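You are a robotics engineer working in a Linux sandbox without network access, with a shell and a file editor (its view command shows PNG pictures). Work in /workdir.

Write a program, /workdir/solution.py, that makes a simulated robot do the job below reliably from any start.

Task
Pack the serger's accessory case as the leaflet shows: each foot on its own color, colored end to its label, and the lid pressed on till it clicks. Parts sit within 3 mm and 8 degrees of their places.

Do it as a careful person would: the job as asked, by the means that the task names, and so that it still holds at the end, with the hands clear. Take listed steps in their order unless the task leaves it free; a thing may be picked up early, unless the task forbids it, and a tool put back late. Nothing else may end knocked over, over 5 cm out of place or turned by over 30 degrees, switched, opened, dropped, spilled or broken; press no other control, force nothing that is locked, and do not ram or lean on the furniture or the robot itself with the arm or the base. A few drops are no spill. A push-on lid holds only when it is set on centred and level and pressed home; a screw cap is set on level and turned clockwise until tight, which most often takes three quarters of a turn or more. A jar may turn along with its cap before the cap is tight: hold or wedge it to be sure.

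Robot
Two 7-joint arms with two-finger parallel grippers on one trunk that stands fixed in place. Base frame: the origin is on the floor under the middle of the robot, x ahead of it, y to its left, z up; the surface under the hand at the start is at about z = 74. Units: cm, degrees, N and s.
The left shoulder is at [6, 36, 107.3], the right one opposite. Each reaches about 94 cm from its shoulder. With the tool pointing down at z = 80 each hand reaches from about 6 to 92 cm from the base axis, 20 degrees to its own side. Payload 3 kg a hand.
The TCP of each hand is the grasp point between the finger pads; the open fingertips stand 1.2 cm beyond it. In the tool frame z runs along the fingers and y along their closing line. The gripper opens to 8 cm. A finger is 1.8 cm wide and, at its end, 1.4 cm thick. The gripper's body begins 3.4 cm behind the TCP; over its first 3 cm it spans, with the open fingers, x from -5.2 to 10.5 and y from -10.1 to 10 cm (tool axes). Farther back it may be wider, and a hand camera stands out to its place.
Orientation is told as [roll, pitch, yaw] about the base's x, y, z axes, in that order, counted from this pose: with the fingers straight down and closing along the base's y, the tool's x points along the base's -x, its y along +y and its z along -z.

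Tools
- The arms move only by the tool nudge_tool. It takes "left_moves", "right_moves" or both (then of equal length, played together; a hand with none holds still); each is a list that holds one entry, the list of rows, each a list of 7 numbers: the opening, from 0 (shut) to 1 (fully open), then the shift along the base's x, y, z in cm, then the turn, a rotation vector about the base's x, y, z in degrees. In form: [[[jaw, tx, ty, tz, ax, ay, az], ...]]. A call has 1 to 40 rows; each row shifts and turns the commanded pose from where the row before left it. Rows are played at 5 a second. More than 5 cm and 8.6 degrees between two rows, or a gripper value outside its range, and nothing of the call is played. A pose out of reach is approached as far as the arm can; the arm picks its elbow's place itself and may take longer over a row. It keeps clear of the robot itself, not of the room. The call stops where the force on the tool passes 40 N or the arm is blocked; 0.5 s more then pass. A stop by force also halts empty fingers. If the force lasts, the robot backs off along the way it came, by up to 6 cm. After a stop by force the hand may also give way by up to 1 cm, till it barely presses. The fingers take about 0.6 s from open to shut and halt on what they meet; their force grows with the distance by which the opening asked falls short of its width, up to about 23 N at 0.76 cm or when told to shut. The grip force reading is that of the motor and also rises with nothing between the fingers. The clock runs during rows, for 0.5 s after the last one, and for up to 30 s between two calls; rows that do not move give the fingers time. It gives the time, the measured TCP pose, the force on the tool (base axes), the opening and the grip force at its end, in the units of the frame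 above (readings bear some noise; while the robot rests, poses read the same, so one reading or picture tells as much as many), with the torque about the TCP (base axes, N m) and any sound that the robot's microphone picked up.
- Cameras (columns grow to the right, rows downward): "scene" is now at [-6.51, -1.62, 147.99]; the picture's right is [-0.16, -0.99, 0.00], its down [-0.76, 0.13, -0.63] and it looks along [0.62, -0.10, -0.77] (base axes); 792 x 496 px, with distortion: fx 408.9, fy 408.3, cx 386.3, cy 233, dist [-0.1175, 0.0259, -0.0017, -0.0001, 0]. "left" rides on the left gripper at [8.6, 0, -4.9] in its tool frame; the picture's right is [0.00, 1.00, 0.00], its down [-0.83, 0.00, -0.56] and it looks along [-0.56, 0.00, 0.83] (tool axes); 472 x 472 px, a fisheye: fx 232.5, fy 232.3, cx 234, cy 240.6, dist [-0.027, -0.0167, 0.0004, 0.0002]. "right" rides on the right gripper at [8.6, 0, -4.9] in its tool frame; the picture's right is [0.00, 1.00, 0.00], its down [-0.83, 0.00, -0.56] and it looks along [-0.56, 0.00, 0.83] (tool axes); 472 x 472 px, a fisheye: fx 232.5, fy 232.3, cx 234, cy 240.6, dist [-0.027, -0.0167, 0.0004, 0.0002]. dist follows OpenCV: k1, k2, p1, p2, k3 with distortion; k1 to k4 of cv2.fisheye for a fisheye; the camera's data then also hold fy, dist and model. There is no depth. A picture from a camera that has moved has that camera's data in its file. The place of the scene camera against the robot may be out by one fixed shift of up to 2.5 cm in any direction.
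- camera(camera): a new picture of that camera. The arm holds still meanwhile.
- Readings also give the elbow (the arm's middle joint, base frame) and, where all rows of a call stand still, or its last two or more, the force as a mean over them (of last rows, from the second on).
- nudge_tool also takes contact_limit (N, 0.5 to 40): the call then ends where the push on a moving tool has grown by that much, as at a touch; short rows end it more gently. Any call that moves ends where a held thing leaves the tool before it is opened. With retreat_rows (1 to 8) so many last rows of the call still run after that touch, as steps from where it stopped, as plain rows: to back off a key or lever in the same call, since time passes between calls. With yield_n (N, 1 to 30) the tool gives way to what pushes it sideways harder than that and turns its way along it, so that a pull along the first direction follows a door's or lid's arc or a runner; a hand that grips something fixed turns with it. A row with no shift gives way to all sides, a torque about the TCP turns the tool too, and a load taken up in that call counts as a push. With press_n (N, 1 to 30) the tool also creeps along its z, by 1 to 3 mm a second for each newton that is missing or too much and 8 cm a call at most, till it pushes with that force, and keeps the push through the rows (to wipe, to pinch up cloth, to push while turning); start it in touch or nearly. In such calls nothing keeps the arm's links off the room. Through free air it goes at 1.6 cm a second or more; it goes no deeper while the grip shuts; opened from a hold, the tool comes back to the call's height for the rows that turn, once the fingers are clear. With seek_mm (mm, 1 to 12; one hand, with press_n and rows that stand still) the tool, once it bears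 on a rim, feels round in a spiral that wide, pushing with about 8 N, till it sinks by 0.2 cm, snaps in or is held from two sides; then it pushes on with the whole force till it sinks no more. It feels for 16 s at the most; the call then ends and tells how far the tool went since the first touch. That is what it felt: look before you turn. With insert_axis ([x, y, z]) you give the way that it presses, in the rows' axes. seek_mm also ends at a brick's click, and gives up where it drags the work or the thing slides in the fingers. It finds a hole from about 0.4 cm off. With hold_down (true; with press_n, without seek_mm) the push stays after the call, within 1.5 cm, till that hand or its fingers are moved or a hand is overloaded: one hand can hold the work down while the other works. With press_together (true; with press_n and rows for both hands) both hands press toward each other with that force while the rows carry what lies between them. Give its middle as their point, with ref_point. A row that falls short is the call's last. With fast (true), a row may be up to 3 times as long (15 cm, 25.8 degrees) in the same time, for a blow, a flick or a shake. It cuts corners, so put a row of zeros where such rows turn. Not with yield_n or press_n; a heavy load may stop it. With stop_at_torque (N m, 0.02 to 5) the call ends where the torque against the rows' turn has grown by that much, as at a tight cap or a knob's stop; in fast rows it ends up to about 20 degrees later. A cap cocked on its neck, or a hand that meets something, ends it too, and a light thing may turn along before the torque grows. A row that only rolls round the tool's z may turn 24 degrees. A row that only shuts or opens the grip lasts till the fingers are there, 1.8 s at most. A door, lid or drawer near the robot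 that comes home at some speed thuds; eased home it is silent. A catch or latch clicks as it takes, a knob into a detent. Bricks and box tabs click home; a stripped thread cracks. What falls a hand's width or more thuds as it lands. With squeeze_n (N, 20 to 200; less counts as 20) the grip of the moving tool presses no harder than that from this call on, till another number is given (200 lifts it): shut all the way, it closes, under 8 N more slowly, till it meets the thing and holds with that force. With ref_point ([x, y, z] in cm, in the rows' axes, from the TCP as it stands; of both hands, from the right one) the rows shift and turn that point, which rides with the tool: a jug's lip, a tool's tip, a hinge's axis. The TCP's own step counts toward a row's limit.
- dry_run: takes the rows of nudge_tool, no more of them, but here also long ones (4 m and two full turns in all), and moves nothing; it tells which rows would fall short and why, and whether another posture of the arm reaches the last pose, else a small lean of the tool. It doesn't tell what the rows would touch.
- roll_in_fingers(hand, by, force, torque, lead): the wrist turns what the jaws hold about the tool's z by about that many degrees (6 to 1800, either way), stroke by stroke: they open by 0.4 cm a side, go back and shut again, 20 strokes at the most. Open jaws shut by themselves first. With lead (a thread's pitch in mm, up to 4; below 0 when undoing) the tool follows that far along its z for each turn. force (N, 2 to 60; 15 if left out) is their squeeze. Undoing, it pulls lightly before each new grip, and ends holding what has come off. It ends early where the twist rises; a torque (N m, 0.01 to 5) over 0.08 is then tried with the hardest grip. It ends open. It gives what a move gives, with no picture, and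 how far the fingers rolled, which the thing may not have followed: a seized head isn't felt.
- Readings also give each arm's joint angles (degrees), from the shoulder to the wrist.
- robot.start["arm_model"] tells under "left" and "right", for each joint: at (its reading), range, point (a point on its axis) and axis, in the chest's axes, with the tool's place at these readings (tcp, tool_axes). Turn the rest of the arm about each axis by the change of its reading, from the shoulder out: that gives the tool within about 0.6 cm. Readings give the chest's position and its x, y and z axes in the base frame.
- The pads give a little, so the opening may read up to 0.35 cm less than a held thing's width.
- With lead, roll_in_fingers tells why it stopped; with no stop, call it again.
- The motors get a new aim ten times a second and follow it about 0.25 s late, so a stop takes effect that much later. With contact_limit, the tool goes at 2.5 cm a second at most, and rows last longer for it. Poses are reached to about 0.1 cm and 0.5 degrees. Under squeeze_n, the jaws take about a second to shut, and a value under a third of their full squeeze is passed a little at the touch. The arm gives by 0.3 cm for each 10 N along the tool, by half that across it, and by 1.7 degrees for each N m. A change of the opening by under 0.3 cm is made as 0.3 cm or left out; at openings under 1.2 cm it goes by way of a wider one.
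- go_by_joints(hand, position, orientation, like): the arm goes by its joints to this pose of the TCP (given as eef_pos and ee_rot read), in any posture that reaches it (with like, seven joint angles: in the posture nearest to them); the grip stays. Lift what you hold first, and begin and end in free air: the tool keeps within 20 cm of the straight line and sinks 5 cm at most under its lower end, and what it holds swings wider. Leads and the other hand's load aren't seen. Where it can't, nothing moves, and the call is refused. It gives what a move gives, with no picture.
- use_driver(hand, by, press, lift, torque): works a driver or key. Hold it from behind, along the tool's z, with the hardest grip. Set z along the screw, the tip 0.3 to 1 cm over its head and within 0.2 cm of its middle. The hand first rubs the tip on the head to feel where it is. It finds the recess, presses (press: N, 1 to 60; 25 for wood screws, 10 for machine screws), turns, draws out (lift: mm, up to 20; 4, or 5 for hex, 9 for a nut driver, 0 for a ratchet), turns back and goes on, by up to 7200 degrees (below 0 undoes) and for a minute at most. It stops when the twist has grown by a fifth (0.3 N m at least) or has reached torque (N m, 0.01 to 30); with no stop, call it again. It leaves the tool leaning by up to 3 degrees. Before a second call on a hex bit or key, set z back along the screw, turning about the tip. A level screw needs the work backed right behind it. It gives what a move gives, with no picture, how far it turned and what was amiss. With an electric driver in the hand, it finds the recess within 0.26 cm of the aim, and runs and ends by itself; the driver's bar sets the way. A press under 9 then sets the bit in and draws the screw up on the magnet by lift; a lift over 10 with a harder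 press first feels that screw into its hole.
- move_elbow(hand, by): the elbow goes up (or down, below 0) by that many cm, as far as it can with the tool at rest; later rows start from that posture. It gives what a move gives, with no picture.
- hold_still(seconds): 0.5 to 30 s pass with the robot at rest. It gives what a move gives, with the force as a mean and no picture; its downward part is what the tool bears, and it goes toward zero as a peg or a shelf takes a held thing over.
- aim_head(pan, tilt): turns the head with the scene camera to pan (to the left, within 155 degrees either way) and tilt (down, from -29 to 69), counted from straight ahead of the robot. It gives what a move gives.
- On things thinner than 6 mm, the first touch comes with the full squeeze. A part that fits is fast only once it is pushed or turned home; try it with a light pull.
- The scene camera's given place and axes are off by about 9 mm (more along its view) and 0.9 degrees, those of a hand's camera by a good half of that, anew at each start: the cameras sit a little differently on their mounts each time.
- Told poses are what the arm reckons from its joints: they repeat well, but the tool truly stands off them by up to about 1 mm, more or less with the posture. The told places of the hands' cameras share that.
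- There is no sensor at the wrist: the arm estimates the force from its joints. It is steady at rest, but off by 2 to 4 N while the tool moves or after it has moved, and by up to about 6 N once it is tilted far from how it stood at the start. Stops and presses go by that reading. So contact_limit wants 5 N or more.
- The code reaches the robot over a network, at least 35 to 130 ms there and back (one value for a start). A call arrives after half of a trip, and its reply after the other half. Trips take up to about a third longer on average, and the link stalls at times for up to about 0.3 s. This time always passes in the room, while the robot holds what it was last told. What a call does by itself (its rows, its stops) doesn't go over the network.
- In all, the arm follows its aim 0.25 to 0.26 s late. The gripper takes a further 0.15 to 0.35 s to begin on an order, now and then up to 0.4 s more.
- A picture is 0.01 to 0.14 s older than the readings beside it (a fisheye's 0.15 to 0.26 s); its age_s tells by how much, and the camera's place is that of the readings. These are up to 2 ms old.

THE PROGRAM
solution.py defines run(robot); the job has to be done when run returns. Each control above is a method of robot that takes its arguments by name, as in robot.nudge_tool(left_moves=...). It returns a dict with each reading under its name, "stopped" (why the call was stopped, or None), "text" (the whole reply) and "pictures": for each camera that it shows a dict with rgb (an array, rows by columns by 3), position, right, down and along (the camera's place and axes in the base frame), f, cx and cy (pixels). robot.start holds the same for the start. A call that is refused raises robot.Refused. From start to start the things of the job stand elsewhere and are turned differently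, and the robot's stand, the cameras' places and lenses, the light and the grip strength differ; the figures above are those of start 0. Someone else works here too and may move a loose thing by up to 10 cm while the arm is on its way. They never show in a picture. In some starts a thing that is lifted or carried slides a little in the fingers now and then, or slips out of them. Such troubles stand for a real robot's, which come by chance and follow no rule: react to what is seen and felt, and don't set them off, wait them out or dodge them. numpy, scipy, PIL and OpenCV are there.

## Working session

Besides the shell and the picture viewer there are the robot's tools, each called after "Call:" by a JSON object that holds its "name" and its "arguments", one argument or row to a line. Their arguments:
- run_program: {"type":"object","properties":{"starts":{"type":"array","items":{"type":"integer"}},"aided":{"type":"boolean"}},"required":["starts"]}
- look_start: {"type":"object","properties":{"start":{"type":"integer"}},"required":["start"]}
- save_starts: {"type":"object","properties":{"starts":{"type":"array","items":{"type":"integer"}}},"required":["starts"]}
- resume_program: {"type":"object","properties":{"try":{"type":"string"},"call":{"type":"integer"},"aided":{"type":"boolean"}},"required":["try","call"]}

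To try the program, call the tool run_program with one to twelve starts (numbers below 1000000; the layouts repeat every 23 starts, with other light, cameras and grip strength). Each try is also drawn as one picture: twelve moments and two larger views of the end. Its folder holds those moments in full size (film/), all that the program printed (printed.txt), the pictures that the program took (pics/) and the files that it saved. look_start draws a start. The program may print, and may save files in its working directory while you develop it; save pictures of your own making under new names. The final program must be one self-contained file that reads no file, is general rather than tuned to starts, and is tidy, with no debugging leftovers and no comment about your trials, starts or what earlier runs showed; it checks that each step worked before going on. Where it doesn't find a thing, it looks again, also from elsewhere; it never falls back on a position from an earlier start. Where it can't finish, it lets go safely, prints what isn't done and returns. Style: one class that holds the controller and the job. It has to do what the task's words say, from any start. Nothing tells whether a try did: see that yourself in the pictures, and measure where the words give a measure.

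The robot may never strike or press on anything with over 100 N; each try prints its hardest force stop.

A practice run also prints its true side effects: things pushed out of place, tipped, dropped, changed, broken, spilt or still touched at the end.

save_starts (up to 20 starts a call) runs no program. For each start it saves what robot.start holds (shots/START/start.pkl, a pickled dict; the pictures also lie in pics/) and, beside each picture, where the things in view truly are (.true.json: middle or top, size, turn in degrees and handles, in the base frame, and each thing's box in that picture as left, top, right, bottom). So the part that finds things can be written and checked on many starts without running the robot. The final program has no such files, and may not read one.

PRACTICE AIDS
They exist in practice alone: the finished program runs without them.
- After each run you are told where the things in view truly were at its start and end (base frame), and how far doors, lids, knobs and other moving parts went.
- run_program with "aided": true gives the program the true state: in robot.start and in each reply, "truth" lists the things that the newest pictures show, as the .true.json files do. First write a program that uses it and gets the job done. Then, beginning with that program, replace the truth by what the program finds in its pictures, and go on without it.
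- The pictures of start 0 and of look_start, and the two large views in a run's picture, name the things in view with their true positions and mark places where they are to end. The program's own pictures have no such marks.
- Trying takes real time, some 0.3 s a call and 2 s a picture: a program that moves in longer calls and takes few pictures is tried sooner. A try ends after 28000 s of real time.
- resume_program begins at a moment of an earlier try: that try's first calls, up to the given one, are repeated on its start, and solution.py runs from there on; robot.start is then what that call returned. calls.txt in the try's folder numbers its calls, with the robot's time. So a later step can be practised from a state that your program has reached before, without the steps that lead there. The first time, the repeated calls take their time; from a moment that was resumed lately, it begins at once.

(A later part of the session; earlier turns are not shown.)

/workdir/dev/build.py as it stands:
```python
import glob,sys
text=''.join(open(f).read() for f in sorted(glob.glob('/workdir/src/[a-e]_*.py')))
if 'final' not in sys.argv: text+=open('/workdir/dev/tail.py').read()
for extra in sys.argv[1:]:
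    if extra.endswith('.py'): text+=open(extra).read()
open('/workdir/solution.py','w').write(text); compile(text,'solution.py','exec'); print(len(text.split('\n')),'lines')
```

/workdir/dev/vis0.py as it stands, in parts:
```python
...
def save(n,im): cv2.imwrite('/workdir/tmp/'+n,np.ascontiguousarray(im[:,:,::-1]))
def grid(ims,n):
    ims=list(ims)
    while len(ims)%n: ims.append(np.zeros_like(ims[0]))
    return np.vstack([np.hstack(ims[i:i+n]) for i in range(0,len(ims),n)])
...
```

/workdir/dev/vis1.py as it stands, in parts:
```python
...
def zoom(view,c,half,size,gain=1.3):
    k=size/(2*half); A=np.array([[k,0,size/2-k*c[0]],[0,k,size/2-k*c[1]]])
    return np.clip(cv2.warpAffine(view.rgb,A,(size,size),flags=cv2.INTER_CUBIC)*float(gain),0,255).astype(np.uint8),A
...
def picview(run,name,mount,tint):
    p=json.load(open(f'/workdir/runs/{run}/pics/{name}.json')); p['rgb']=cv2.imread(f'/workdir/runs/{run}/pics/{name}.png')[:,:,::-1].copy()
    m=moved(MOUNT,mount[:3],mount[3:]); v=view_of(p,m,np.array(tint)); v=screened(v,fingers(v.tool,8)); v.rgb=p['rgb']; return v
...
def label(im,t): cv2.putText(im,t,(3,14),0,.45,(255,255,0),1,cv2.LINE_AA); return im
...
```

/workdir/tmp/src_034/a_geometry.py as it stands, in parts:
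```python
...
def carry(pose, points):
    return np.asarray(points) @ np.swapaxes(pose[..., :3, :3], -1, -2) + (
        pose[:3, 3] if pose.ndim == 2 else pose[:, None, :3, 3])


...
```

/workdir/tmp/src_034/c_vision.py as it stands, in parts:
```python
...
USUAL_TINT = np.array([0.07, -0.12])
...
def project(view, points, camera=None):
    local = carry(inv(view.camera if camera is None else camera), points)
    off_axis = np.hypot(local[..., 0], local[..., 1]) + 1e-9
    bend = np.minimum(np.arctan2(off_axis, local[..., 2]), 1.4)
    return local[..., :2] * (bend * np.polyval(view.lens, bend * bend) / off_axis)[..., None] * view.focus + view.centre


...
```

Call:
{"name": "run_program", "arguments": {
  "starts": [1000,1001,1002,1003,1004,1005,1006,1007,1008,1009,1010,1011]
}}

```text
start 1000: the program ran to its end; ended at 1079 s after 614 calls; force stops 1, the hardest at 70 N; side effects: none; picture: runs/035_start1000/film.png
truly, at the start (base frame, cm): accessory case middle [61.0, -4.0, 75.9], turned -90.0 degrees; blind hem foot middle [58.7, 20.0, 75.6], turned 167.0 degrees; elastic foot middle [68.2, 16.1, 75.6], turned 28.0 degrees; piping foot middle [66.0, 24.6, 75.6], turned 82.0 degrees; beading foot middle [77.6, 21.8, 75.7], turned -57.0 degrees; ruffle foot middle [53.3, 28.8, 75.7], turned -136.0 degrees; cording foot middle [77.3, 33.0, 75.7], turned 152.0 degrees; oil bottle middle [43.0, 27.2, 74.8], turned -122.0 degrees; needle case middle [75.7, 6.0, 75.6], turned -95.0 degrees; thimble middle [80.2, 13.3, 76.0], turned 159.0 degrees; looper brush middle [78.6, -12.5, 75.6], turned 125.0 degrees; needle inserter middle [58.4, 40.7, 74.7], turned -9.0 degrees; accessory case lid middle [58.0, -32.1, 77.7], turned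 108.0 degrees; accessory board middle [66.2, -4.0, 74.4], turned -90.0 degrees
truly, at the end (base frame, cm): accessory case middle [60.8, -4.0, 75.9], turned -89.0 degrees; blind hem foot middle [57.7, 5.4, 77.1], turned -89.0 degrees; elastic foot middle [57.7, 1.7, 77.1], turned -89.0 degrees; piping foot middle [57.8, -2.1, 77.1], turned -89.0 degrees; beading foot middle [57.9, -5.9, 77.2], turned -89.0 degrees; ruffle foot middle [57.9, -9.7, 77.2], turned -89.0 degrees; cording foot middle [57.9, -13.5, 77.2], turned -89.0 degrees; oil bottle middle [62.5, 3.2, 77.2], turned -90.0 degrees; needle case middle [62.6, -5.8, 77.1], turned -89.0 degrees; thimble middle [62.7, -12.5, 77.5], turned -161.0 degrees; looper brush middle [66.0, 1.8, 77.1], turned -90.0 degrees; needle inserter middle [66.2, -9.9, 77.1], turned -89.0 degrees; accessory case lid middle [60.8, -4.0, 78.9], turned -89.0 degrees; teal t-shirt middle [64.7, -57.1, 76.8], its own corners (two of the hem, then the upper outer ends) [[58.4, -55.3, 74.2], [61.3, -64.0, 74.2], [64.3, -66.7, 74.1], [60.3, -48.9, 74.1]], the middle of its top edge [74.7, -59.2, 74.2], 20% lying open
The case is packed and shut.

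start 1001: the program ran to its end; ended at 870 s after 463 calls; force stops 0; side effects: none; picture: runs/035_start1001/film.png
truly, at the start (base frame, cm): accessory case middle [70.3, 3.6, 75.9], turned 88.0 degrees; blind hem foot middle [61.7, 44.2, 74.7], turned -10.0 degrees; elastic foot middle [62.7, 21.4, 75.6], turned 124.0 degrees; piping foot middle [86.0, 38.0, 75.6], turned -13.0 degrees; beading foot middle [58.2, 30.7, 74.8], turned 98.0 degrees; ruffle foot middle [92.9, 35.9, 75.3], turned 46.0 degrees; cording foot middle [71.4, 44.6, 74.8], turned -62.0 degrees; oil bottle middle [73.5, 33.5, 75.7], turned 134.0 degrees; needle case middle [86.6, 10.0, 75.6], turned 27.0 degrees; thimble middle [57.5, 6.7, 75.1], turned -175.0 degrees; looper brush middle [93.1, 22.2, 74.7], turned 82.0 degrees; needle inserter middle [81.9, 31.7, 75.6], turned 87.0 degrees; accessory case lid middle [79.3, -27.9, 77.7], turned 81.0 degrees; accessory board middle [76.2, 1.0, 74.4], turned -90.0 degrees
truly, at the end (base frame, cm): accessory case middle [70.4, 3.6, 75.9], turned 88.0 degrees; blind hem foot middle [73.0, -5.9, 77.1], turned 88.0 degrees; elastic foot middle [73.1, -2.2, 77.1], turned 88.0 degrees; piping foot middle [73.3, 1.6, 77.1], turned 88.0 degrees; beading foot middle [73.5, 5.5, 77.2], turned 88.0 degrees; ruffle foot middle [73.5, 9.3, 77.2], turned 88.0 degrees; cording foot middle [73.6, 13.1, 77.2], turned 88.0 degrees; oil bottle middle [68.3, -3.4, 77.2], turned 88.0 degrees; needle case middle [68.7, 5.4, 77.1], turned 88.0 degrees; thimble middle [68.8, 12.2, 77.5], turned -164.0 degrees; looper brush middle [64.8, -1.9, 77.1], turned 88.0 degrees; needle inserter middle [65.2, 9.9, 77.1], turned 87.0 degrees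; accessory case lid middle [70.4, 3.6, 78.9], turned 88.0 degrees; teal t-shirt middle [74.7, -52.1, 76.8], its own corners (two of the hem, then the upper outer ends) [[68.4, -50.3, 74.2], [71.3, -59.0, 74.2], [74.3, -61.7, 74.1], [70.3, -43.8, 74.1]], the middle of its top edge [84.7, -54.2, 74.2], 20% lying open
The case is packed and shut.

start 1002: the program ran to its end; ended at 891 s after 514 calls; force stops 0; side effects: none; picture: runs/035_start1002/film.png
truly, at the start (base frame, cm): accessory case middle [66.0, 1.0, 75.9], turned -90.0 degrees; blind hem foot middle [82.8, 18.8, 75.6], turned -138.0 degrees; elastic foot middle [63.9, 44.7, 74.7], turned -88.0 degrees; piping foot middle [77.5, 19.9, 75.6], turned -164.0 degrees; beading foot middle [54.3, 29.2, 74.9], turned 175.0 degrees; ruffle foot middle [80.3, 40.6, 75.3], turned -142.0 degrees; cording foot middle [68.9, 19.1, 75.7], turned 79.0 degrees; oil bottle middle [66.0, 31.2, 75.7], turned -130.0 degrees; needle case middle [80.7, 11.0, 75.6], turned -95.0 degrees; thimble middle [69.7, 37.2, 76.0], turned -101.0 degrees; looper brush middle [84.8, 8.6, 75.6], turned 100.0 degrees; needle inserter middle [81.0, 32.1, 75.6], turned 44.0 degrees; accessory case lid middle [65.3, -28.6, 77.7], turned -159.0 degrees; accessory board middle [71.2, 1.0, 74.4], turned -90.0 degrees; teal t-shirt middle [69.7, -52.1, 76.8], its own corners (two of the hem, then the upper outer ends) [[63.4, -50.3, 74.2], [66.3, -59.0, 74.2], [69.3, -61.7, 74.1], [65.3, -43.8, 74.1]], the middle of its top edge [79.7, -54.2, 74.2], 20% lying open
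truly, at the end (base frame, cm): accessory case middle [66.0, 1.0, 75.9], turned -90.0 degrees; blind hem foot middle [62.9, 10.5, 77.1], turned -90.0 degrees; elastic foot middle [63.0, 6.7, 77.1], turned -91.0 degrees; piping foot middle [63.0, 2.9, 77.1], turned -90.0 degrees; beading foot middle [63.0, -0.9, 77.2], turned -90.0 degrees; ruffle foot middle [63.0, -4.6, 77.2], turned -90.0 degrees; cording foot middle [63.0, -8.5, 77.2], turned -90.0 degrees; oil bottle middle [67.7, 8.2, 77.2], turned -90.0 degrees; needle case middle [67.8, -0.8, 77.1], turned -90.0 degrees; thimble middle [67.8, -7.4, 77.5], turned -95.0 degrees; looper brush middle [71.3, 6.7, 77.1], turned -90.0 degrees; needle inserter middle [71.3, -5.0, 77.1], turned -90.0 degrees; accessory case lid middle [66.0, 1.0, 78.9], turned -90.0 degrees; teal t-shirt middle [69.7, -52.1, 76.8], its own corners (two of the hem, then the upper outer ends) [[63.4, -50.3, 74.2], [66.3, -59.0, 74.2], [69.3, -61.7, 74.1], [65.3, -43.8, 74.1]], the middle of its top edge [79.7, -54.2, 74.2], 20% lying open
The case is packed and shut.

start 1003: the program ran to its end; ended at 878 s after 540 calls; force stops 0; side effects: none; picture: runs/035_start1003/film.png
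truly, at the start (base frame, cm): accessory case middle [61.0, 6.0, 75.9], turned -90.0 degrees; blind hem foot middle [72.9, 35.5, 75.6], turned -94.0 degrees; elastic foot middle [45.7, 33.9, 74.7], turned 139.0 degrees; piping foot middle [54.0, 31.5, 75.6], turned -77.0 degrees; beading foot middle [69.4, 22.9, 75.7], turned -93.0 degrees; ruffle foot middle [34.7, 34.8, 74.8], turned -100.0 degrees; cording foot middle [52.1, 47.5, 74.8], turned 176.0 degrees; oil bottle middle [85.2, 34.5, 74.8], turned 84.0 degrees; needle case middle [73.2, 9.3, 75.6], turned 1.0 degrees; thimble middle [90.6, 27.6, 75.1], turned -92.0 degrees; looper brush middle [76.6, -7.4, 75.6], turned 53.0 degrees; needle inserter middle [58.6, 38.4, 75.6], turned -103.0 degrees; accessory case lid middle [66.2, -20.5, 77.7], turned 0.0 degrees; accessory board middle [66.2, 6.0, 74.4], turned -90.0 degrees; accessory case leaflet middle [94.3, 2.1, 87.3], turned -88.0 degrees
truly, at the end (base frame, cm): accessory case middle [61.0, 6.0, 75.9], turned -90.0 degrees; blind hem foot middle [57.9, 15.5, 77.1], turned -90.0 degrees; elastic foot middle [58.0, 11.7, 77.1], turned -90.0 degrees; piping foot middle [58.1, 7.9, 77.1], turned -90.0 degrees; beading foot middle [58.0, 4.1, 77.2], turned -90.0 degrees; ruffle foot middle [58.0, 0.3, 77.2], turned -90.0 degrees; cording foot middle [58.1, -3.4, 77.2], turned -91.0 degrees; oil bottle middle [62.8, 13.2, 77.2], turned -90.0 degrees; needle case middle [62.8, 4.3, 77.1], turned -90.0 degrees; thimble middle [62.9, -2.5, 77.5], turned -74.0 degrees; looper brush middle [66.4, 11.8, 77.1], turned -90.0 degrees; needle inserter middle [66.3, 0.0, 77.1], turned -90.0 degrees; accessory case lid middle [61.0, 6.0, 78.9], turned 90.0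 degrees; teal t-shirt middle [64.7, -47.1, 76.8], its own corners (two of the hem, then the upper outer ends) [[58.4, -45.3, 74.2], [61.3, -54.0, 74.2], [64.3, -56.7, 74.1], [60.3, -38.9, 74.1]], the middle of its top edge [74.7, -49.2, 74.2], 20% lying open
The case is packed and shut.

start 1004: the program ran to its end; ended at 797 s after 459 calls; force stops 0; side effects: none; picture: runs/035_start1004/film.png
truly, at the start (base frame, cm): accessory case middle [60.8, 5.4, 75.9], turned -92.0 degrees; blind hem foot middle [57.1, 33.0, 75.6], turned -165.0 degrees; elastic foot middle [51.2, 31.8, 75.4], turned -30.0 degrees; piping foot middle [86.9, 28.4, 74.7], turned 162.0 degrees; beading foot middle [78.6, 20.4, 75.7], turned -89.0 degrees; ruffle foot middle [89.3, 35.9, 74.8], turned 19.0 degrees; cording foot middle [50.2, 41.9, 75.3], turned -130.0 degrees; oil bottle middle [74.2, 41.2, 75.7], turned 74.0 degrees; needle case middle [75.8, 15.0, 75.6], turned -97.0 degrees; thimble middle [52.1, 22.5, 76.0], turned -137.0 degrees; looper brush middle [76.6, -6.8, 75.6], turned -66.0 degrees; needle inserter middle [65.1, 41.3, 75.6], turned 60.0 degrees; accessory case lid middle [65.3, -21.2, 77.7], turned -2.0 degrees; accessory board middle [66.0, 5.3, 74.4], turned -92.0 degrees
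truly, at the end (base frame, cm): accessory case middle [60.8, 5.5, 75.9], turned -91.0 degrees; blind hem foot middle [58.0, 15.0, 77.1], turned -91.0 degrees; elastic foot middle [57.9, 11.2, 77.1], turned -92.0 degrees; piping foot middle [57.9, 7.4, 77.1], turned -91.0 degrees; beading foot middle [57.7, 3.7, 77.2], turned -91.0 degrees; ruffle foot middle [57.6, -0.2, 77.2], turned -91.0 degrees; cording foot middle [57.5, -4.0, 77.2], turned -91.0 degrees; oil bottle middle [62.8, 12.5, 77.2], turned -91.0 degrees; needle case middle [62.6, 3.6, 77.1], turned -92.0 degrees; thimble middle [62.3, -3.1, 77.5], turned -146.0 degrees; looper brush middle [66.3, 11.0, 77.1], turned -92.0 degrees; needle inserter middle [65.9, -0.6, 77.1], turned -92.0 degrees; accessory case lid middle [60.8, 5.5, 78.9], turned 89.0 degrees; teal t-shirt middle [64.7, -47.1, 76.8], its own corners (two of the hem, then the upper outer ends) [[58.4, -45.3, 74.2], [61.3, -54.0, 74.2], [64.3, -56.7, 74.1], [60.3, -38.9, 74.1]], the middle of its top edge [74.7, -49.2, 74.2], 20% lying open
The case is packed and shut.

start 1005: the program ran to its end; ended at 857 s after 478 calls; force stops 0; side effects: none; picture: runs/035_start1005/film.png
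truly, at the start (base frame, cm): accessory case middle [61.6, -9.1, 75.9], turned -80.0 degrees; blind hem foot middle [82.5, 10.9, 75.2], turned -69.0 degrees; elastic foot middle [56.1, 27.2, 75.6], turned 27.0 degrees; piping foot middle [82.5, 17.9, 75.2], turned 154.0 degrees; beading foot middle [47.9, 30.5, 74.8], turned 29.0 degrees; ruffle foot middle [41.9, 22.9, 74.8], turned -63.0 degrees; cording foot middle [70.2, 16.4, 75.7], turned -96.0 degrees; oil bottle middle [71.6, 29.6, 75.2], turned 177.0 degrees; needle case middle [75.6, 0.4, 75.6], turned -95.0 degrees; thimble middle [62.2, 15.0, 76.0], turned 137.0 degrees; looper brush middle [78.7, -11.7, 75.6], turned -92.0 degrees; needle inserter middle [65.8, 22.6, 75.6], turned -130.0 degrees; accessory case lid middle [66.2, -36.2, 77.7], turned 0.0 degrees; accessory board middle [66.1, -9.7, 74.4], turned -90.0 degrees
truly, at the end (base frame, cm): accessory case middle [61.6, -9.0, 75.9], turned -80.0 degrees; blind hem foot middle [57.0, -0.2, 77.1], turned -80.0 degrees; elastic foot middle [57.7, -3.9, 77.1], turned -80.0 degrees; piping foot middle [58.4, -7.6, 77.1], turned -80.0 degrees; beading foot middle [59.0, -11.5, 77.2], turned -80.0 degrees; ruffle foot middle [59.7, -15.2, 77.2], turned -80.0 degrees; cording foot middle [60.2, -18.9, 77.2], turned -80.0 degrees; oil bottle middle [62.6, -1.6, 77.5], turned -80.0 degrees; needle case middle [63.7, -10.5, 77.1], turned -81.0 degrees; thimble middle [64.9, -17.2, 77.5], turned -53.0 degrees; looper brush middle [65.9, -2.6, 77.1], turned -81.0 degrees; needle inserter middle [67.9, -14.0, 77.1], turned -80.0 degrees; accessory case lid middle [61.6, -9.0, 78.9], turned 100.0 degrees; teal t-shirt middle [64.7, -62.1, 76.8],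 its own corners (two of the hem, then the upper outer ends) [[58.4, -60.3, 74.2], [61.3, -69.0, 74.2], [64.3, -71.7, 74.1], [60.3, -53.9, 74.1]], the middle of its top edge [74.7, -64.2, 74.2], 20% lying open
The case is packed and shut.

start 1006: the program ran to its end; ended at 995 s after 555 calls; force stops 0; side effects: none; picture: runs/035_start1006/film.png
truly, at the start (base frame, cm): accessory case middle [66.0, 1.0, 75.9], turned -90.0 degrees; blind hem foot middle [60.3, 30.3, 75.6], turned 128.0 degrees; elastic foot middle [79.9, 40.0, 75.3], turned 55.0 degrees; piping foot middle [94.1, 28.5, 74.7], turned -164.0 degrees; beading foot middle [73.5, 19.4, 75.7], turned 3.0 degrees; ruffle foot middle [50.5, 33.1, 74.8], turned 103.0 degrees; cording foot middle [67.2, 15.8, 75.7], turned -89.0 degrees; oil bottle middle [79.2, 29.5, 75.7], turned 34.0 degrees; needle case middle [79.9, 9.1, 75.6], turned -144.0 degrees; thimble middle [65.4, 25.0, 76.0], turned 34.0 degrees; looper brush middle [81.2, -3.0, 75.6], turned -86.0 degrees; needle inserter middle [68.4, 41.8, 75.2], turned 95.0 degrees; accessory case lid middle [68.9, -24.5, 77.7], turned -176.0 degrees; accessory board middle [71.2, 1.0, 74.4], turned -90.0 degrees
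truly, at the end (base frame, cm): accessory case middle [66.0, 1.0, 75.9], turned -90.0 degrees; blind hem foot middle [63.0, 10.6, 77.1], turned -90.0 degrees; elastic foot middle [63.0, 6.7, 77.1], turned -90.0 degrees; piping foot middle [63.0, 2.9, 77.1], turned -90.0 degrees; beading foot middle [63.0, -0.9, 77.2], turned -90.0 degrees; ruffle foot middle [63.0, -4.7, 77.2], turned -90.0 degrees; cording foot middle [63.0, -8.5, 77.2], turned -90.0 degrees; oil bottle middle [67.9, 8.2, 77.2], turned -90.0 degrees; needle case middle [67.9, -0.7, 77.1], turned 90.0 degrees; thimble middle [67.9, -7.5, 77.5], turned -141.0 degrees; looper brush middle [71.4, 6.7, 77.1], turned -90.0 degrees; needle inserter middle [71.3, -5.0, 77.1], turned -90.0 degrees; accessory case lid middle [66.0, 1.0, 78.9], turned -90.0 degrees; teal t-shirt middle [69.7, -52.1, 76.8], its own corners (two of the hem, then the upper outer ends) [[63.4, -50.3, 74.2], [66.3, -59.0, 74.2], [69.3, -61.7, 74.1], [65.3, -43.8, 74.1]], the middle of its top edge [79.7, -54.2, 74.2], 20% lying open
The case is packed and shut.

start 1007: the program ran to its end; ended at 899 s after 488 calls; force stops 0; side effects: none; picture: runs/035_start1007/film.png
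truly, at the start (base frame, cm): accessory case middle [66.0, 6.0, 75.9], turned -90.0 degrees; blind hem foot middle [94.0, 35.6, 74.7], turned -72.0 degrees; elastic foot middle [56.8, 35.9, 75.6], turned -152.0 degrees; piping foot middle [67.7, 22.7, 75.6], turned 177.0 degrees; beading foot middle [75.5, 33.5, 75.7], turned -132.0 degrees; ruffle foot middle [53.8, 51.0, 74.8], turned 9.0 degrees; cording foot middle [79.4, 22.5, 75.7], turned -67.0 degrees; oil bottle middle [65.6, 46.4, 75.2], turned 41.0 degrees; needle case middle [80.7, 16.0, 75.6], turned -95.0 degrees; thimble middle [80.8, 35.6, 76.0], turned -78.0 degrees; looper brush middle [76.9, -15.3, 75.6], turned 90.0 degrees; needle inserter middle [91.3, 25.9, 74.7], turned 83.0 degrees; accessory case lid middle [65.3, -21.8, 77.7], turned 81.0 degrees; accessory board middle [71.2, 6.0, 74.4], turned -90.0 degrees
truly, at the end (base frame, cm): accessory case middle [66.0, 6.1, 75.9], turned -90.0 degrees; blind hem foot middle [63.0, 15.6, 77.1], turned -89.0 degrees; elastic foot middle [63.0, 11.7, 77.1], turned -90.0 degrees; piping foot middle [62.9, 7.9, 77.1], turned -90.0 degrees; beading foot middle [62.9, 4.1, 77.2], turned -90.0 degrees; ruffle foot middle [63.0, 0.4, 77.2], turned -90.0 degrees; cording foot middle [63.0, -3.4, 77.2], turned -90.0 degrees; oil bottle middle [67.8, 13.2, 77.2], turned -90.0 degrees; needle case middle [67.8, 4.2, 77.1], turned -90.0 degrees; thimble middle [67.8, -2.5, 77.5], turned 87.0 degrees; looper brush middle [71.3, 11.7, 77.1], turned -90.0 degrees; needle inserter middle [71.3, 0.1, 77.1], turned -90.0 degrees; accessory case lid middle [66.0, 6.1, 78.9], turned 90.0 degrees; teal t-shirt middle [69.7, -47.1, 76.8], its own corners (two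 of the hem, then the upper outer ends) [[63.4, -45.3, 74.2], [66.3, -54.0, 74.2], [69.3, -56.7, 74.1], [65.3, -38.8, 74.1]], the middle of its top edge [79.7, -49.2, 74.2], 20% lying open
The case is packed and shut.

start 1008: the program ran to its end; ended at 854 s after 481 calls; force stops 0; side effects: none; picture: runs/035_start1008/film.png
truly, at the start (base frame, cm): accessory case middle [61.0, 6.0, 75.9], turned -90.0 degrees; blind hem foot middle [49.1, 30.8, 74.9], turned 35.0 degrees; elastic foot middle [62.0, 49.8, 74.7], turned 169.0 degrees; piping foot middle [45.2, 13.8, 74.7], turned 141.0 degrees; beading foot middle [80.3, 21.7, 75.7], turned -67.0 degrees; ruffle foot middle [67.9, 43.3, 75.7], turned 46.0 degrees; cording foot middle [72.4, 24.4, 75.7], turned -44.0 degrees; oil bottle middle [81.8, 39.8, 75.7], turned -15.0 degrees; needle case middle [73.8, 11.3, 75.6], turned 4.0 degrees; thimble middle [62.1, 40.0, 76.0], turned -113.0 degrees; looper brush middle [74.3, -5.8, 75.6], turned -57.0 degrees; needle inserter middle [81.3, 30.3, 75.6], turned -165.0 degrees; accessory case lid middle [69.2, -21.2, 77.7], turned 4.0 degrees; accessory board middle [66.2, 6.0, 74.4], turned -90.0 degrees; teal t-shirt middle [64.7, -47.1, 76.8], its own corners (two of the hem, then the upper outer ends) [[58.4, -45.3, 74.2], [61.3, -54.0, 74.2], [64.3, -56.7, 74.1], [60.3, -38.8, 74.1]], the middle of its top edge [74.7, -49.2, 74.2], 20% lying open
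truly, at the end (base frame, cm): accessory case middle [60.9, 6.0, 75.9], turned -90.0 degrees; blind hem foot middle [58.0, 15.5, 77.1], turned -90.0 degrees; elastic foot middle [57.9, 11.7, 77.1], turned -90.0 degrees; piping foot middle [57.9, 8.0, 77.1], turned -90.0 degrees; beading foot middle [57.9, 4.1, 77.2], turned -90.0 degrees; ruffle foot middle [57.9, 0.3, 77.2], turned -90.0 degrees; cording foot middle [58.0, -3.5, 77.2], turned -90.0 degrees; oil bottle middle [62.8, 13.1, 77.2], turned -90.0 degrees; needle case middle [62.8, 4.3, 77.1], turned -90.0 degrees; thimble middle [62.7, -2.5, 77.5], turned 75.0 degrees; looper brush middle [66.2, 11.7, 77.1], turned -90.0 degrees; needle inserter middle [66.3, 0.0, 77.1], turned -90.0 degrees; accessory case lid middle [60.9, 6.0, 78.9], turned 90.0 degrees; teal t-shirt middle [64.7, -47.1, 76.8], its own corners (two of the hem, then the upper outer ends) [[58.4, -45.3, 74.2], [61.3, -54.0, 74.2], [64.3, -56.7, 74.1], [60.3, -38.8, 74.1]], the middle of its top edge [74.7, -49.2, 74.2], 20% lying open
The case is packed and shut.

start 1009: the program ran to its end; ended at 1003 s after 556 calls; force stops 0; side effects: none; picture: runs/035_start1009/film.png
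truly, at the start (base frame, cm): accessory case middle [61.0, 6.0, 75.9], turned -90.0 degrees; blind hem foot middle [71.0, -0.2, 75.6], turned -2.0 degrees; elastic foot middle [63.5, 44.9, 75.3], turned 53.0 degrees; piping foot middle [52.2, 30.2, 75.6], turned -160.0 degrees; beading foot middle [79.9, 46.2, 74.8], turned -71.0 degrees; ruffle foot middle [80.0, 22.5, 75.7], turned 26.0 degrees; cording foot middle [39.7, 11.9, 74.8], turned 149.0 degrees; oil bottle middle [88.4, 23.2, 74.8], turned 38.0 degrees; needle case middle [73.1, 11.6, 75.6], turned -92.0 degrees; thimble middle [80.3, 9.6, 76.0], turned -22.0 degrees; looper brush middle [76.9, -17.4, 75.6], turned 93.0 degrees; needle inserter middle [83.9, 39.8, 75.2], turned 17.0 degrees; accessory case lid middle [62.1, -22.1, 77.7], turned 83.0 degrees; teal t-shirt middle [64.7, -47.1, 76.8], its own corners (two of the hem, then the upper outer ends) [[58.4, -45.3, 74.2], [61.3, -54.0, 74.2], [64.3, -56.7, 74.1], [60.3, -38.8, 74.1]], the middle of its top edge [74.7, -49.2, 74.2], 20% lying open; accessory board middle [66.2, 6.0, 74.4], turned -90.0 degrees
truly, at the end (base frame, cm): accessory case middle [61.1, 6.0, 75.9], turned -90.0 degrees; blind hem foot middle [58.0, 15.5, 77.1], turned -90.0 degrees; elastic foot middle [58.1, 11.7, 77.1], turned -91.0 degrees; piping foot middle [58.0, 7.9, 77.1], turned -90.0 degrees; beading foot middle [58.0, 4.1, 77.2], turned -90.0 degrees; ruffle foot middle [58.1, 0.3, 77.2], turned -90.0 degrees; cording foot middle [58.1, -3.4, 77.2], turned -90.0 degrees; oil bottle middle [62.9, 13.1, 77.2], turned -90.0 degrees; needle case middle [62.9, 4.3, 77.1], turned -90.0 degrees; thimble middle [62.9, -2.4, 77.5], turned 168.0 degrees; looper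 brush middle [66.4, 11.8, 77.1], turned -90.0 degrees; needle inserter middle [66.4, 0.1, 77.1], turned -90.0 degrees; accessory case lid middle [61.1, 6.0, 78.9], turned 90.0 degrees; teal t-shirt middle [64.7, -47.1, 76.8], its own corners (two of the hem, then the upper outer ends) [[58.4, -45.3, 74.2], [61.3, -54.0, 74.2], [64.3, -56.7, 74.1], [60.3, -38.8, 74.1]], the middle of its top edge [74.7, -49.2, 74.2], 20% lying open
The case is packed and shut.

start 1010: the program ran to its end; ended at 832 s after 462 calls; force stops 0; side effects: none; picture: runs/035_start1010/film.png
truly, at the start (base frame, cm): accessory case middle [62.2, -11.5, 75.9], turned -90.0 degrees; blind hem foot middle [65.9, 5.7, 75.6], turned 174.0 degrees; elastic foot middle [50.5, 7.5, 75.2], turned 105.0 degrees; piping foot middle [81.3, 11.5, 75.6], turned 14.0 degrees; beading foot middle [60.3, 17.4, 75.7], turned 144.0 degrees; ruffle foot middle [77.0, 0.5, 75.7], turned -48.0 degrees; cording foot middle [62.3, 27.7, 75.4], turned 1.0 degrees; oil bottle middle [52.5, 20.8, 75.7], turned -123.0 degrees; needle case middle [74.2, -9.5, 75.6], turned -145.0 degrees; thimble middle [78.3, -22.8, 76.0], turned -158.0 degrees; looper brush middle [76.0, -33.6, 75.6], turned -101.0 degrees; needle inserter middle [79.6, 24.7, 75.6], turned -109.0 degrees; accessory case lid middle [58.2, -39.7, 77.7], turned -17.0 degrees; accessory board middle [67.4, -11.5, 74.4], turned -90.0 degrees
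truly, at the end (base frame, cm): accessory case middle [62.1, -11.5, 75.9], turned -90.0 degrees; blind hem foot middle [59.2, -2.0, 77.1], turned -90.0 degrees; elastic foot middle [59.2, -5.7, 77.1], turned -90.0 degrees; piping foot middle [59.2, -9.6, 77.1], turned -91.0 degrees; beading foot middle [59.1, -13.3, 77.2], turned -90.0 degrees; ruffle foot middle [59.2, -17.1, 77.2], turned -90.0 degrees; cording foot middle [59.1, -20.9, 77.2], turned -90.0 degrees; oil bottle middle [63.9, -4.4, 77.2], turned -90.0 degrees; needle case middle [64.0, -13.2, 77.1], turned -90.0 degrees; thimble middle [64.0, -20.0, 77.5], turned -169.0 degrees; looper brush middle [67.4, -5.8, 77.1], turned -90.0 degrees; needle inserter middle [67.4, -17.4, 77.1], turned -90.0 degrees; accessory case lid middle [62.1, -11.5, 78.9], turned 90.0 degrees; teal t-shirt middle [64.7, -67.1, 76.8], its own corners (two of the hem, then the upper outer ends) [[58.4, -65.3, 74.2], [61.3, -74.0, 74.2], [64.3, -76.7, 74.1], [60.3, -58.8, 74.1]], the middle of its top edge [74.7, -69.2, 74.2], 20% lying open
The case is packed and shut.

start 1011: the program ran to its end; ended at 776 s after 444 calls; force stops 0; side effects: none; picture: runs/035_start1011/film.png
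truly, at the start (base frame, cm): accessory case middle [61.0, 6.0, 75.9], turned -90.0 degrees; blind hem foot middle [87.9, 28.7, 74.7], turned 135.0 degrees; elastic foot middle [44.7, 10.4, 74.7], turned -156.0 degrees; piping foot middle [67.2, 39.9, 75.6], turned -78.0 degrees; beading foot middle [49.9, 38.7, 75.3], turned -74.0 degrees; ruffle foot middle [76.1, 38.5, 75.7], turned 173.0 degrees; cording foot middle [79.8, 29.7, 75.7], turned -20.0 degrees; oil bottle middle [45.1, 32.7, 74.8], turned -161.0 degrees; needle case middle [75.7, 16.0, 75.6], turned -95.0 degrees; thimble middle [79.7, 0.6, 76.0], turned -41.0 degrees; looper brush middle [78.2, -7.2, 75.6], turned 51.0 degrees; needle inserter middle [62.4, 45.8, 75.2], turned 34.0 degrees; accessory case lid middle [52.1, -21.8, 77.5], turned 88.0 degrees; accessory board middle [66.2, 6.0, 74.4], turned -90.0 degrees; teal t-shirt middle [64.7, -47.1, 76.8], its own corners (two of the hem, then the upper outer ends) [[58.4, -45.3, 74.2], [61.3, -54.0, 74.2], [64.3, -56.7, 74.1], [60.3, -38.8, 74.1]], the middle of its top edge [74.7, -49.2, 74.2], 20% lying open; accessory case leaflet middle [94.0, 1.8, 87.3], turned -90.0 degrees
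truly, at the end (base frame, cm): accessory case middle [60.9, 6.0, 75.9], turned -90.0 degrees; blind hem foot middle [57.8, 15.5, 77.1], turned -90.0 degrees; elastic foot middle [57.8, 11.7, 77.1], turned -89.0 degrees; piping foot middle [57.9, 7.9, 77.1], turned -90.0 degrees; beading foot middle [57.9, 4.1, 77.2], turned -90.0 degrees; ruffle foot middle [57.9, 0.3, 77.2], turned -90.0 degrees; cording foot middle [58.0, -3.4, 77.2], turned -90.0 degrees; oil bottle middle [62.7, 13.2, 77.2], turned -89.0 degrees; needle case middle [62.8, 4.3, 77.1], turned -90.0 degrees; thimble middle [62.8, -2.5, 77.5], turned 179.0 degrees; looper brush middle [66.2, 11.8, 77.1], turned -89.0 degrees; needle inserter middle [66.3, 0.1, 77.1], turned -89.0 degrees; accessory case lid middle [60.9, 6.0, 78.9], turned 90.0 degrees; teal t-shirt middle [64.7, -47.1, 76.8], its own corners (two of the hem, then the upper outer ends) [[58.4, -45.3, 74.2], [61.3, -54.0, 74.2], [64.3, -56.7, 74.1], [60.3, -38.8, 74.1]], the middle of its top edge [74.7, -49.2, 74.2], 20% lying open
The case is packed and shut.
```

```bash
cd /workdir; ls runs/035_start1005 runs/035_start1005/film; ls runs/035_start1005/pics | grep png | tr '\n' ' '; cat runs/035_start1005/pics/$(ls runs/035_start1005/pics | grep json | tail -1)
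```

```text
runs/035_start1005:
calls.txt
film
film.png
pics
printed.txt
solution.py

runs/035_start1005/film:
00_0s.png
01_37s.png
02_73s.png
03_100s.png
04_157s.png
05_196s.png
06_281s.png
07_351s.png
08_436s.png
09_542s.png
10_747s.png
11_857s.png
000_left.png 000_right.png 000_scene.png 002_right.png 004_left.png 009_right.png 012_right.png 014_right.png 017_right.png 019_right.png 022_right.png 024_right.png 031_left.png 033_left.png 036_left.png 038_left.png 041_left.png 043_left.png 046_left.png 048_left.png 051_left.png 053_left.png 055_left.png 058_left.png 060_left.png 065_right.png 068_right.png 070_right.png 072_right.png 075_right.png 081_left.png 084_left.png 087_left.png 090_left.png 092_left.png 096_left.png 098_left.png 102_left.png 117_left.png 119_left.png 123_left.png 131_left.png 139_left.png 142_left.png 145_left.png 147_left.png 151_left.png 165_left.png 167_left.png 170_left.png 178_left.png 187_left.png 189_left.png 193_left.png 195_left.png 198_left.png 211_left.png 213_left.png 217_left.png 224_left.png 233_left.png 235_left.png 238_left.png 240_left.png 244_left.png 251_left.png 260_left.png 262_left.png 265_left.png 267_left.png 270_left.png 278_left.png 290_left.png 292_left.png 295_left.png 297_left.png 300_left.png 308_left.png 316_left.png 318_left.png 322_left.png 324_left.png 327_left.png 334_left.png 349_left.png 351_left.png 356_right.png 358_right.png 361_right.png 363_right.png 366_right.png 373_right.png 382_right.png 384_right.png 389_left.png 391_left.png 395_left.png 402_left.png 410_left.png 412_left.png 414_left.png 417_left.png 420_left.png 422_left.png 425_left.png 432_left.png 441_left.png 443_left.png 448_right.png 450_right.png 453_right.png 467_right.png 469_right.png 472_right.png 479_right.png 487_right.png 490_right.png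 492_right.png 494_right.png 496_right.png 498_right.png 501_right.png 503_right.png 506_right.png 514_right.png {"position": [62.97, -17.66, 90.43], "right": [-0.987, -0.1602, 0.0039], "down": [-0.1299, 0.814, 0.5661], "along": [-0.0939, 0.5582, -0.8243], "f": 232.5, "cx": 234.0, "cy": 240.6, "fy": 232.3, "dist": [-0.027, -0.0167, 0.0004, 0.0002], "model": "fisheye", "age_s": 0.218}
```

View /workdir/runs/035_start1005/film.png

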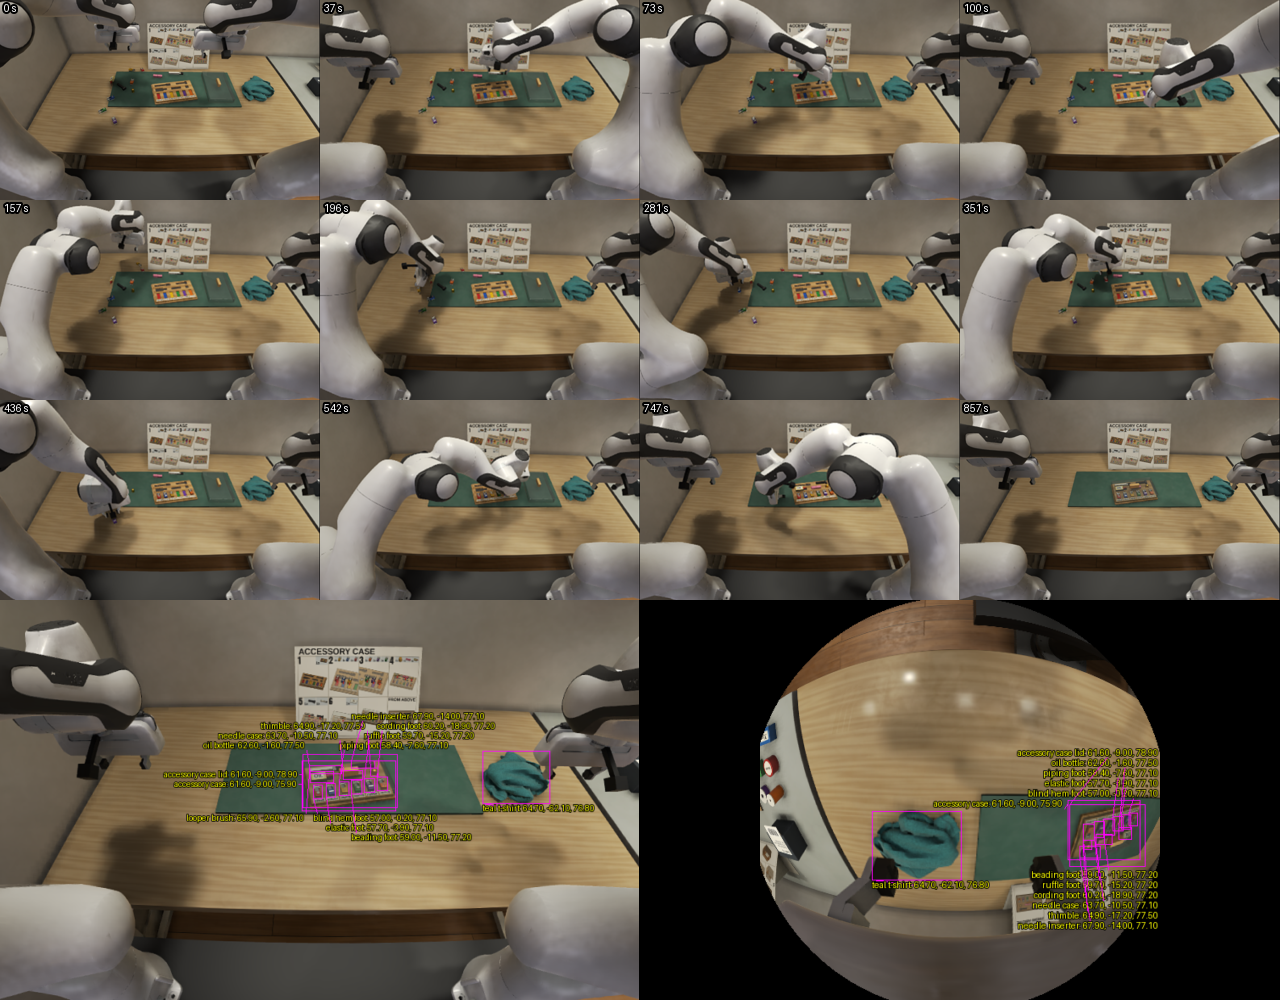

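```bash
cd /workdir && sed -n 388,413p runs/035_start1005/calls.txt | tr '\n' ';'; cat > tmp/o1.py <<'EOF'
exec(open('/workdir/dev/vis1.py').read())
run='035_start1005'; ims=[]
for n in ['395_left','402_left','410_left','412_left','441_left','443_left','487_right','490_right','492_right','494_right','496_right','498_right']:
    v=picview(run,n,np.zeros(6),USUAL_TINT)
    P=(62.4,-1.7,77.3) if n not in('395_left','402_left') else carry(v.tool,Z*(6 if n[0]=='3' else 1))
    c=project(v,np.array([P]))[0]; im,A=zoom(v,c,90,370,1.3); ims.append(label(im,n))
save('o1.png',grid(ims,4))
EOF
OMP_NUM_THREADS=1 python3 tmp/o1.py
```

```text
388 697.2 s camera;389 699.7 s nudge_tool;390 701.5 s nudge_tool;391 703.2 s nudge_tool;392 705.0 s nudge_tool;393 706.2 s nudge_tool;394 707.2 s nudge_tool;395 708.8 s nudge_tool;396 708.9 s camera;397 712.5 s nudge_tool;398 712.6 s camera;399 718.7 s nudge_tool;400 720.7 s go_by_joints;401 720.8 s dry_run;402 726.0 s nudge_tool;403 726.1 s camera;404 729.8 s nudge_tool;405 729.9 s camera;406 731.8 s dry_run;407 735.0 s nudge_tool;408 735.0 s camera;409 737.3 s dry_run;410 738.3 s nudge_tool;411 741.5 s nudge_tool;412 743.2 s nudge_tool;413 744.2 s nudge_tool;
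```

View /workdir/tmp/o1.png

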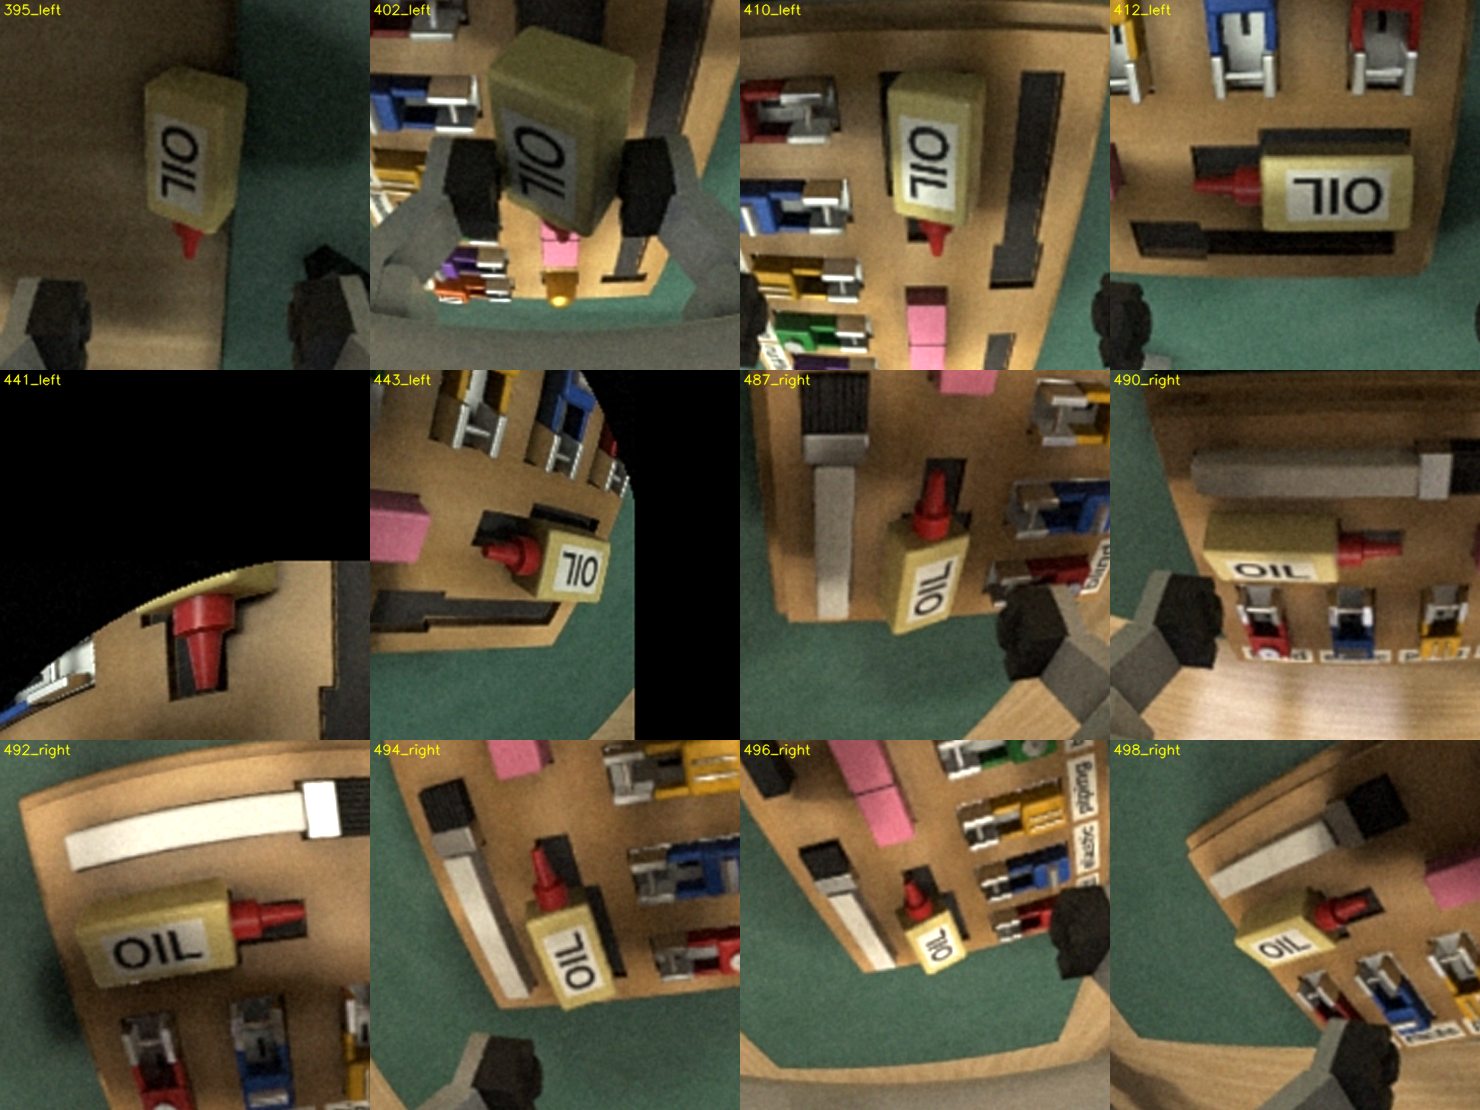

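```bash
cd /workdir && python3 dev/build.py
```

```text
1738 lines
```

Call:
{"name": "run_program", "arguments": {
  "starts": [1005,1000],
  "aided": true
}}

```text
start 1005: the program ran to its end; ended at 915 s after 519 calls; force stops 0; side effects: none; picture: runs/036_start1005/film.png
truly, at the start (base frame, cm): accessory case middle [61.6, -9.1, 75.9], turned -80.0 degrees; blind hem foot middle [82.5, 10.9, 75.2], turned -69.0 degrees; elastic foot middle [56.1, 27.2, 75.6], turned 27.0 degrees; piping foot middle [82.5, 17.9, 75.2], turned 154.0 degrees; beading foot middle [47.9, 30.5, 74.8], turned 29.0 degrees; ruffle foot middle [41.9, 22.9, 74.8], turned -63.0 degrees; cording foot middle [70.2, 16.4, 75.7], turned -96.0 degrees; oil bottle middle [71.6, 29.6, 75.2], turned 177.0 degrees; needle case middle [75.6, 0.4, 75.6], turned -95.0 degrees; thimble middle [62.2, 15.0, 76.0], turned 137.0 degrees; looper brush middle [78.7, -11.7, 75.6], turned -92.0 degrees; needle inserter middle [65.8, 22.6, 75.6], turned -130.0 degrees; accessory case lid middle [66.2, -36.2, 77.7], turned 0.0 degrees; accessory board middle [66.1, -9.7, 74.4], turned -90.0 degrees
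truly, at the end (base frame, cm): accessory case middle [61.7, -9.1, 75.9], turned -81.0 degrees; blind hem foot middle [57.2, -0.2, 77.1], turned -81.0 degrees; elastic foot middle [57.8, -4.0, 77.1], turned -81.0 degrees; piping foot middle [58.4, -7.7, 77.1], turned -81.0 degrees; beading foot middle [59.0, -11.4, 77.2], turned -81.0 degrees; ruffle foot middle [59.6, -15.2, 77.2], turned -80.0 degrees; cording foot middle [60.2, -19.0, 77.2], turned -81.0 degrees; oil bottle middle [62.3, -1.8, 77.2], turned -81.0 degrees; needle case middle [63.8, -10.5, 77.1], turned -81.0 degrees; thimble middle [64.9, -17.2, 77.5], turned -54.0 degrees; looper brush middle [66.0, -2.5, 77.1], turned -81.0 degrees; needle inserter middle [67.9, -14.1, 77.1], turned -80.0 degrees; accessory case lid middle [61.7, -9.1, 78.9], turned 99.0 degrees; teal t-shirt middle [64.7, -62.1, 76.8], its own corners (two of the hem, then the upper outer ends) [[58.4, -60.3, 74.2], [61.3, -69.0, 74.2], [64.3, -71.7, 74.1], [60.3, -53.9, 74.1]], the middle of its top edge [74.7, -64.2, 74.2], 20% lying open
The case is packed and shut.
END time 915 calls 519 pictures 129 cpu 157 mem 341 troubles 0

start 1000: the program ran to its end; ended at 759 s after 429 calls; force stops 0; side effects: none; picture: runs/036_start1000/film.png
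truly, at the start (base frame, cm): accessory case middle [61.0, -4.0, 75.9], turned -90.0 degrees; blind hem foot middle [58.7, 20.0, 75.6], turned 167.0 degrees; elastic foot middle [68.2, 16.1, 75.6], turned 28.0 degrees; piping foot middle [66.0, 24.6, 75.6], turned 82.0 degrees; beading foot middle [77.6, 21.8, 75.7], turned -57.0 degrees; ruffle foot middle [53.3, 28.8, 75.7], turned -136.0 degrees; cording foot middle [77.3, 33.0, 75.7], turned 152.0 degrees; oil bottle middle [43.0, 27.2, 74.8], turned -122.0 degrees; needle case middle [75.7, 6.0, 75.6], turned -95.0 degrees; thimble middle [80.2, 13.3, 76.0], turned 159.0 degrees; looper brush middle [78.6, -12.5, 75.6], turned 125.0 degrees; needle inserter middle [58.4, 40.7, 74.7], turned -9.0 degrees; accessory case lid middle [58.0, -32.1, 77.7], turned 108.0 degrees; accessory board middle [66.2, -4.0, 74.4], turned -90.0 degrees
truly, at the end (base frame, cm): accessory case middle [60.8, -3.9, 75.9], turned -89.0 degrees; blind hem foot middle [57.6, 5.5, 77.1], turned -89.0 degrees; elastic foot middle [57.7, 1.7, 77.1], turned -89.0 degrees; piping foot middle [57.8, -2.1, 77.1], turned -89.0 degrees; beading foot middle [57.9, -5.9, 77.2], turned -89.0 degrees; ruffle foot middle [57.9, -9.6, 77.2], turned -89.0 degrees; cording foot middle [57.9, -13.4, 77.2], turned -89.0 degrees; oil bottle middle [62.5, 3.2, 77.2], turned -89.0 degrees; needle case middle [62.7, -5.7, 77.1], turned -89.0 degrees; thimble middle [62.7, -12.4, 77.5], turned 155.0 degrees; looper brush middle [66.0, 1.9, 77.1], turned -89.0 degrees; needle inserter middle [66.2, -9.8, 77.1], turned -89.0 degrees; accessory case lid middle [60.8, -3.9, 78.9], turned 91.0 degrees; teal t-shirt middle [64.7, -57.1, 76.8], its own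 corners (two of the hem, then the upper outer ends) [[58.4, -55.3, 74.2], [61.3, -64.0, 74.2], [64.3, -66.7, 74.1], [60.3, -48.9, 74.1]], the middle of its top edge [74.7, -59.2, 74.2], 20% lying open
The case is packed and shut.
END time 759 calls 429 pictures 111 cpu 141 mem 295 troubles 2 piping foot: it slipped from the fingers; elastic foot: it slipped from the fingers
```

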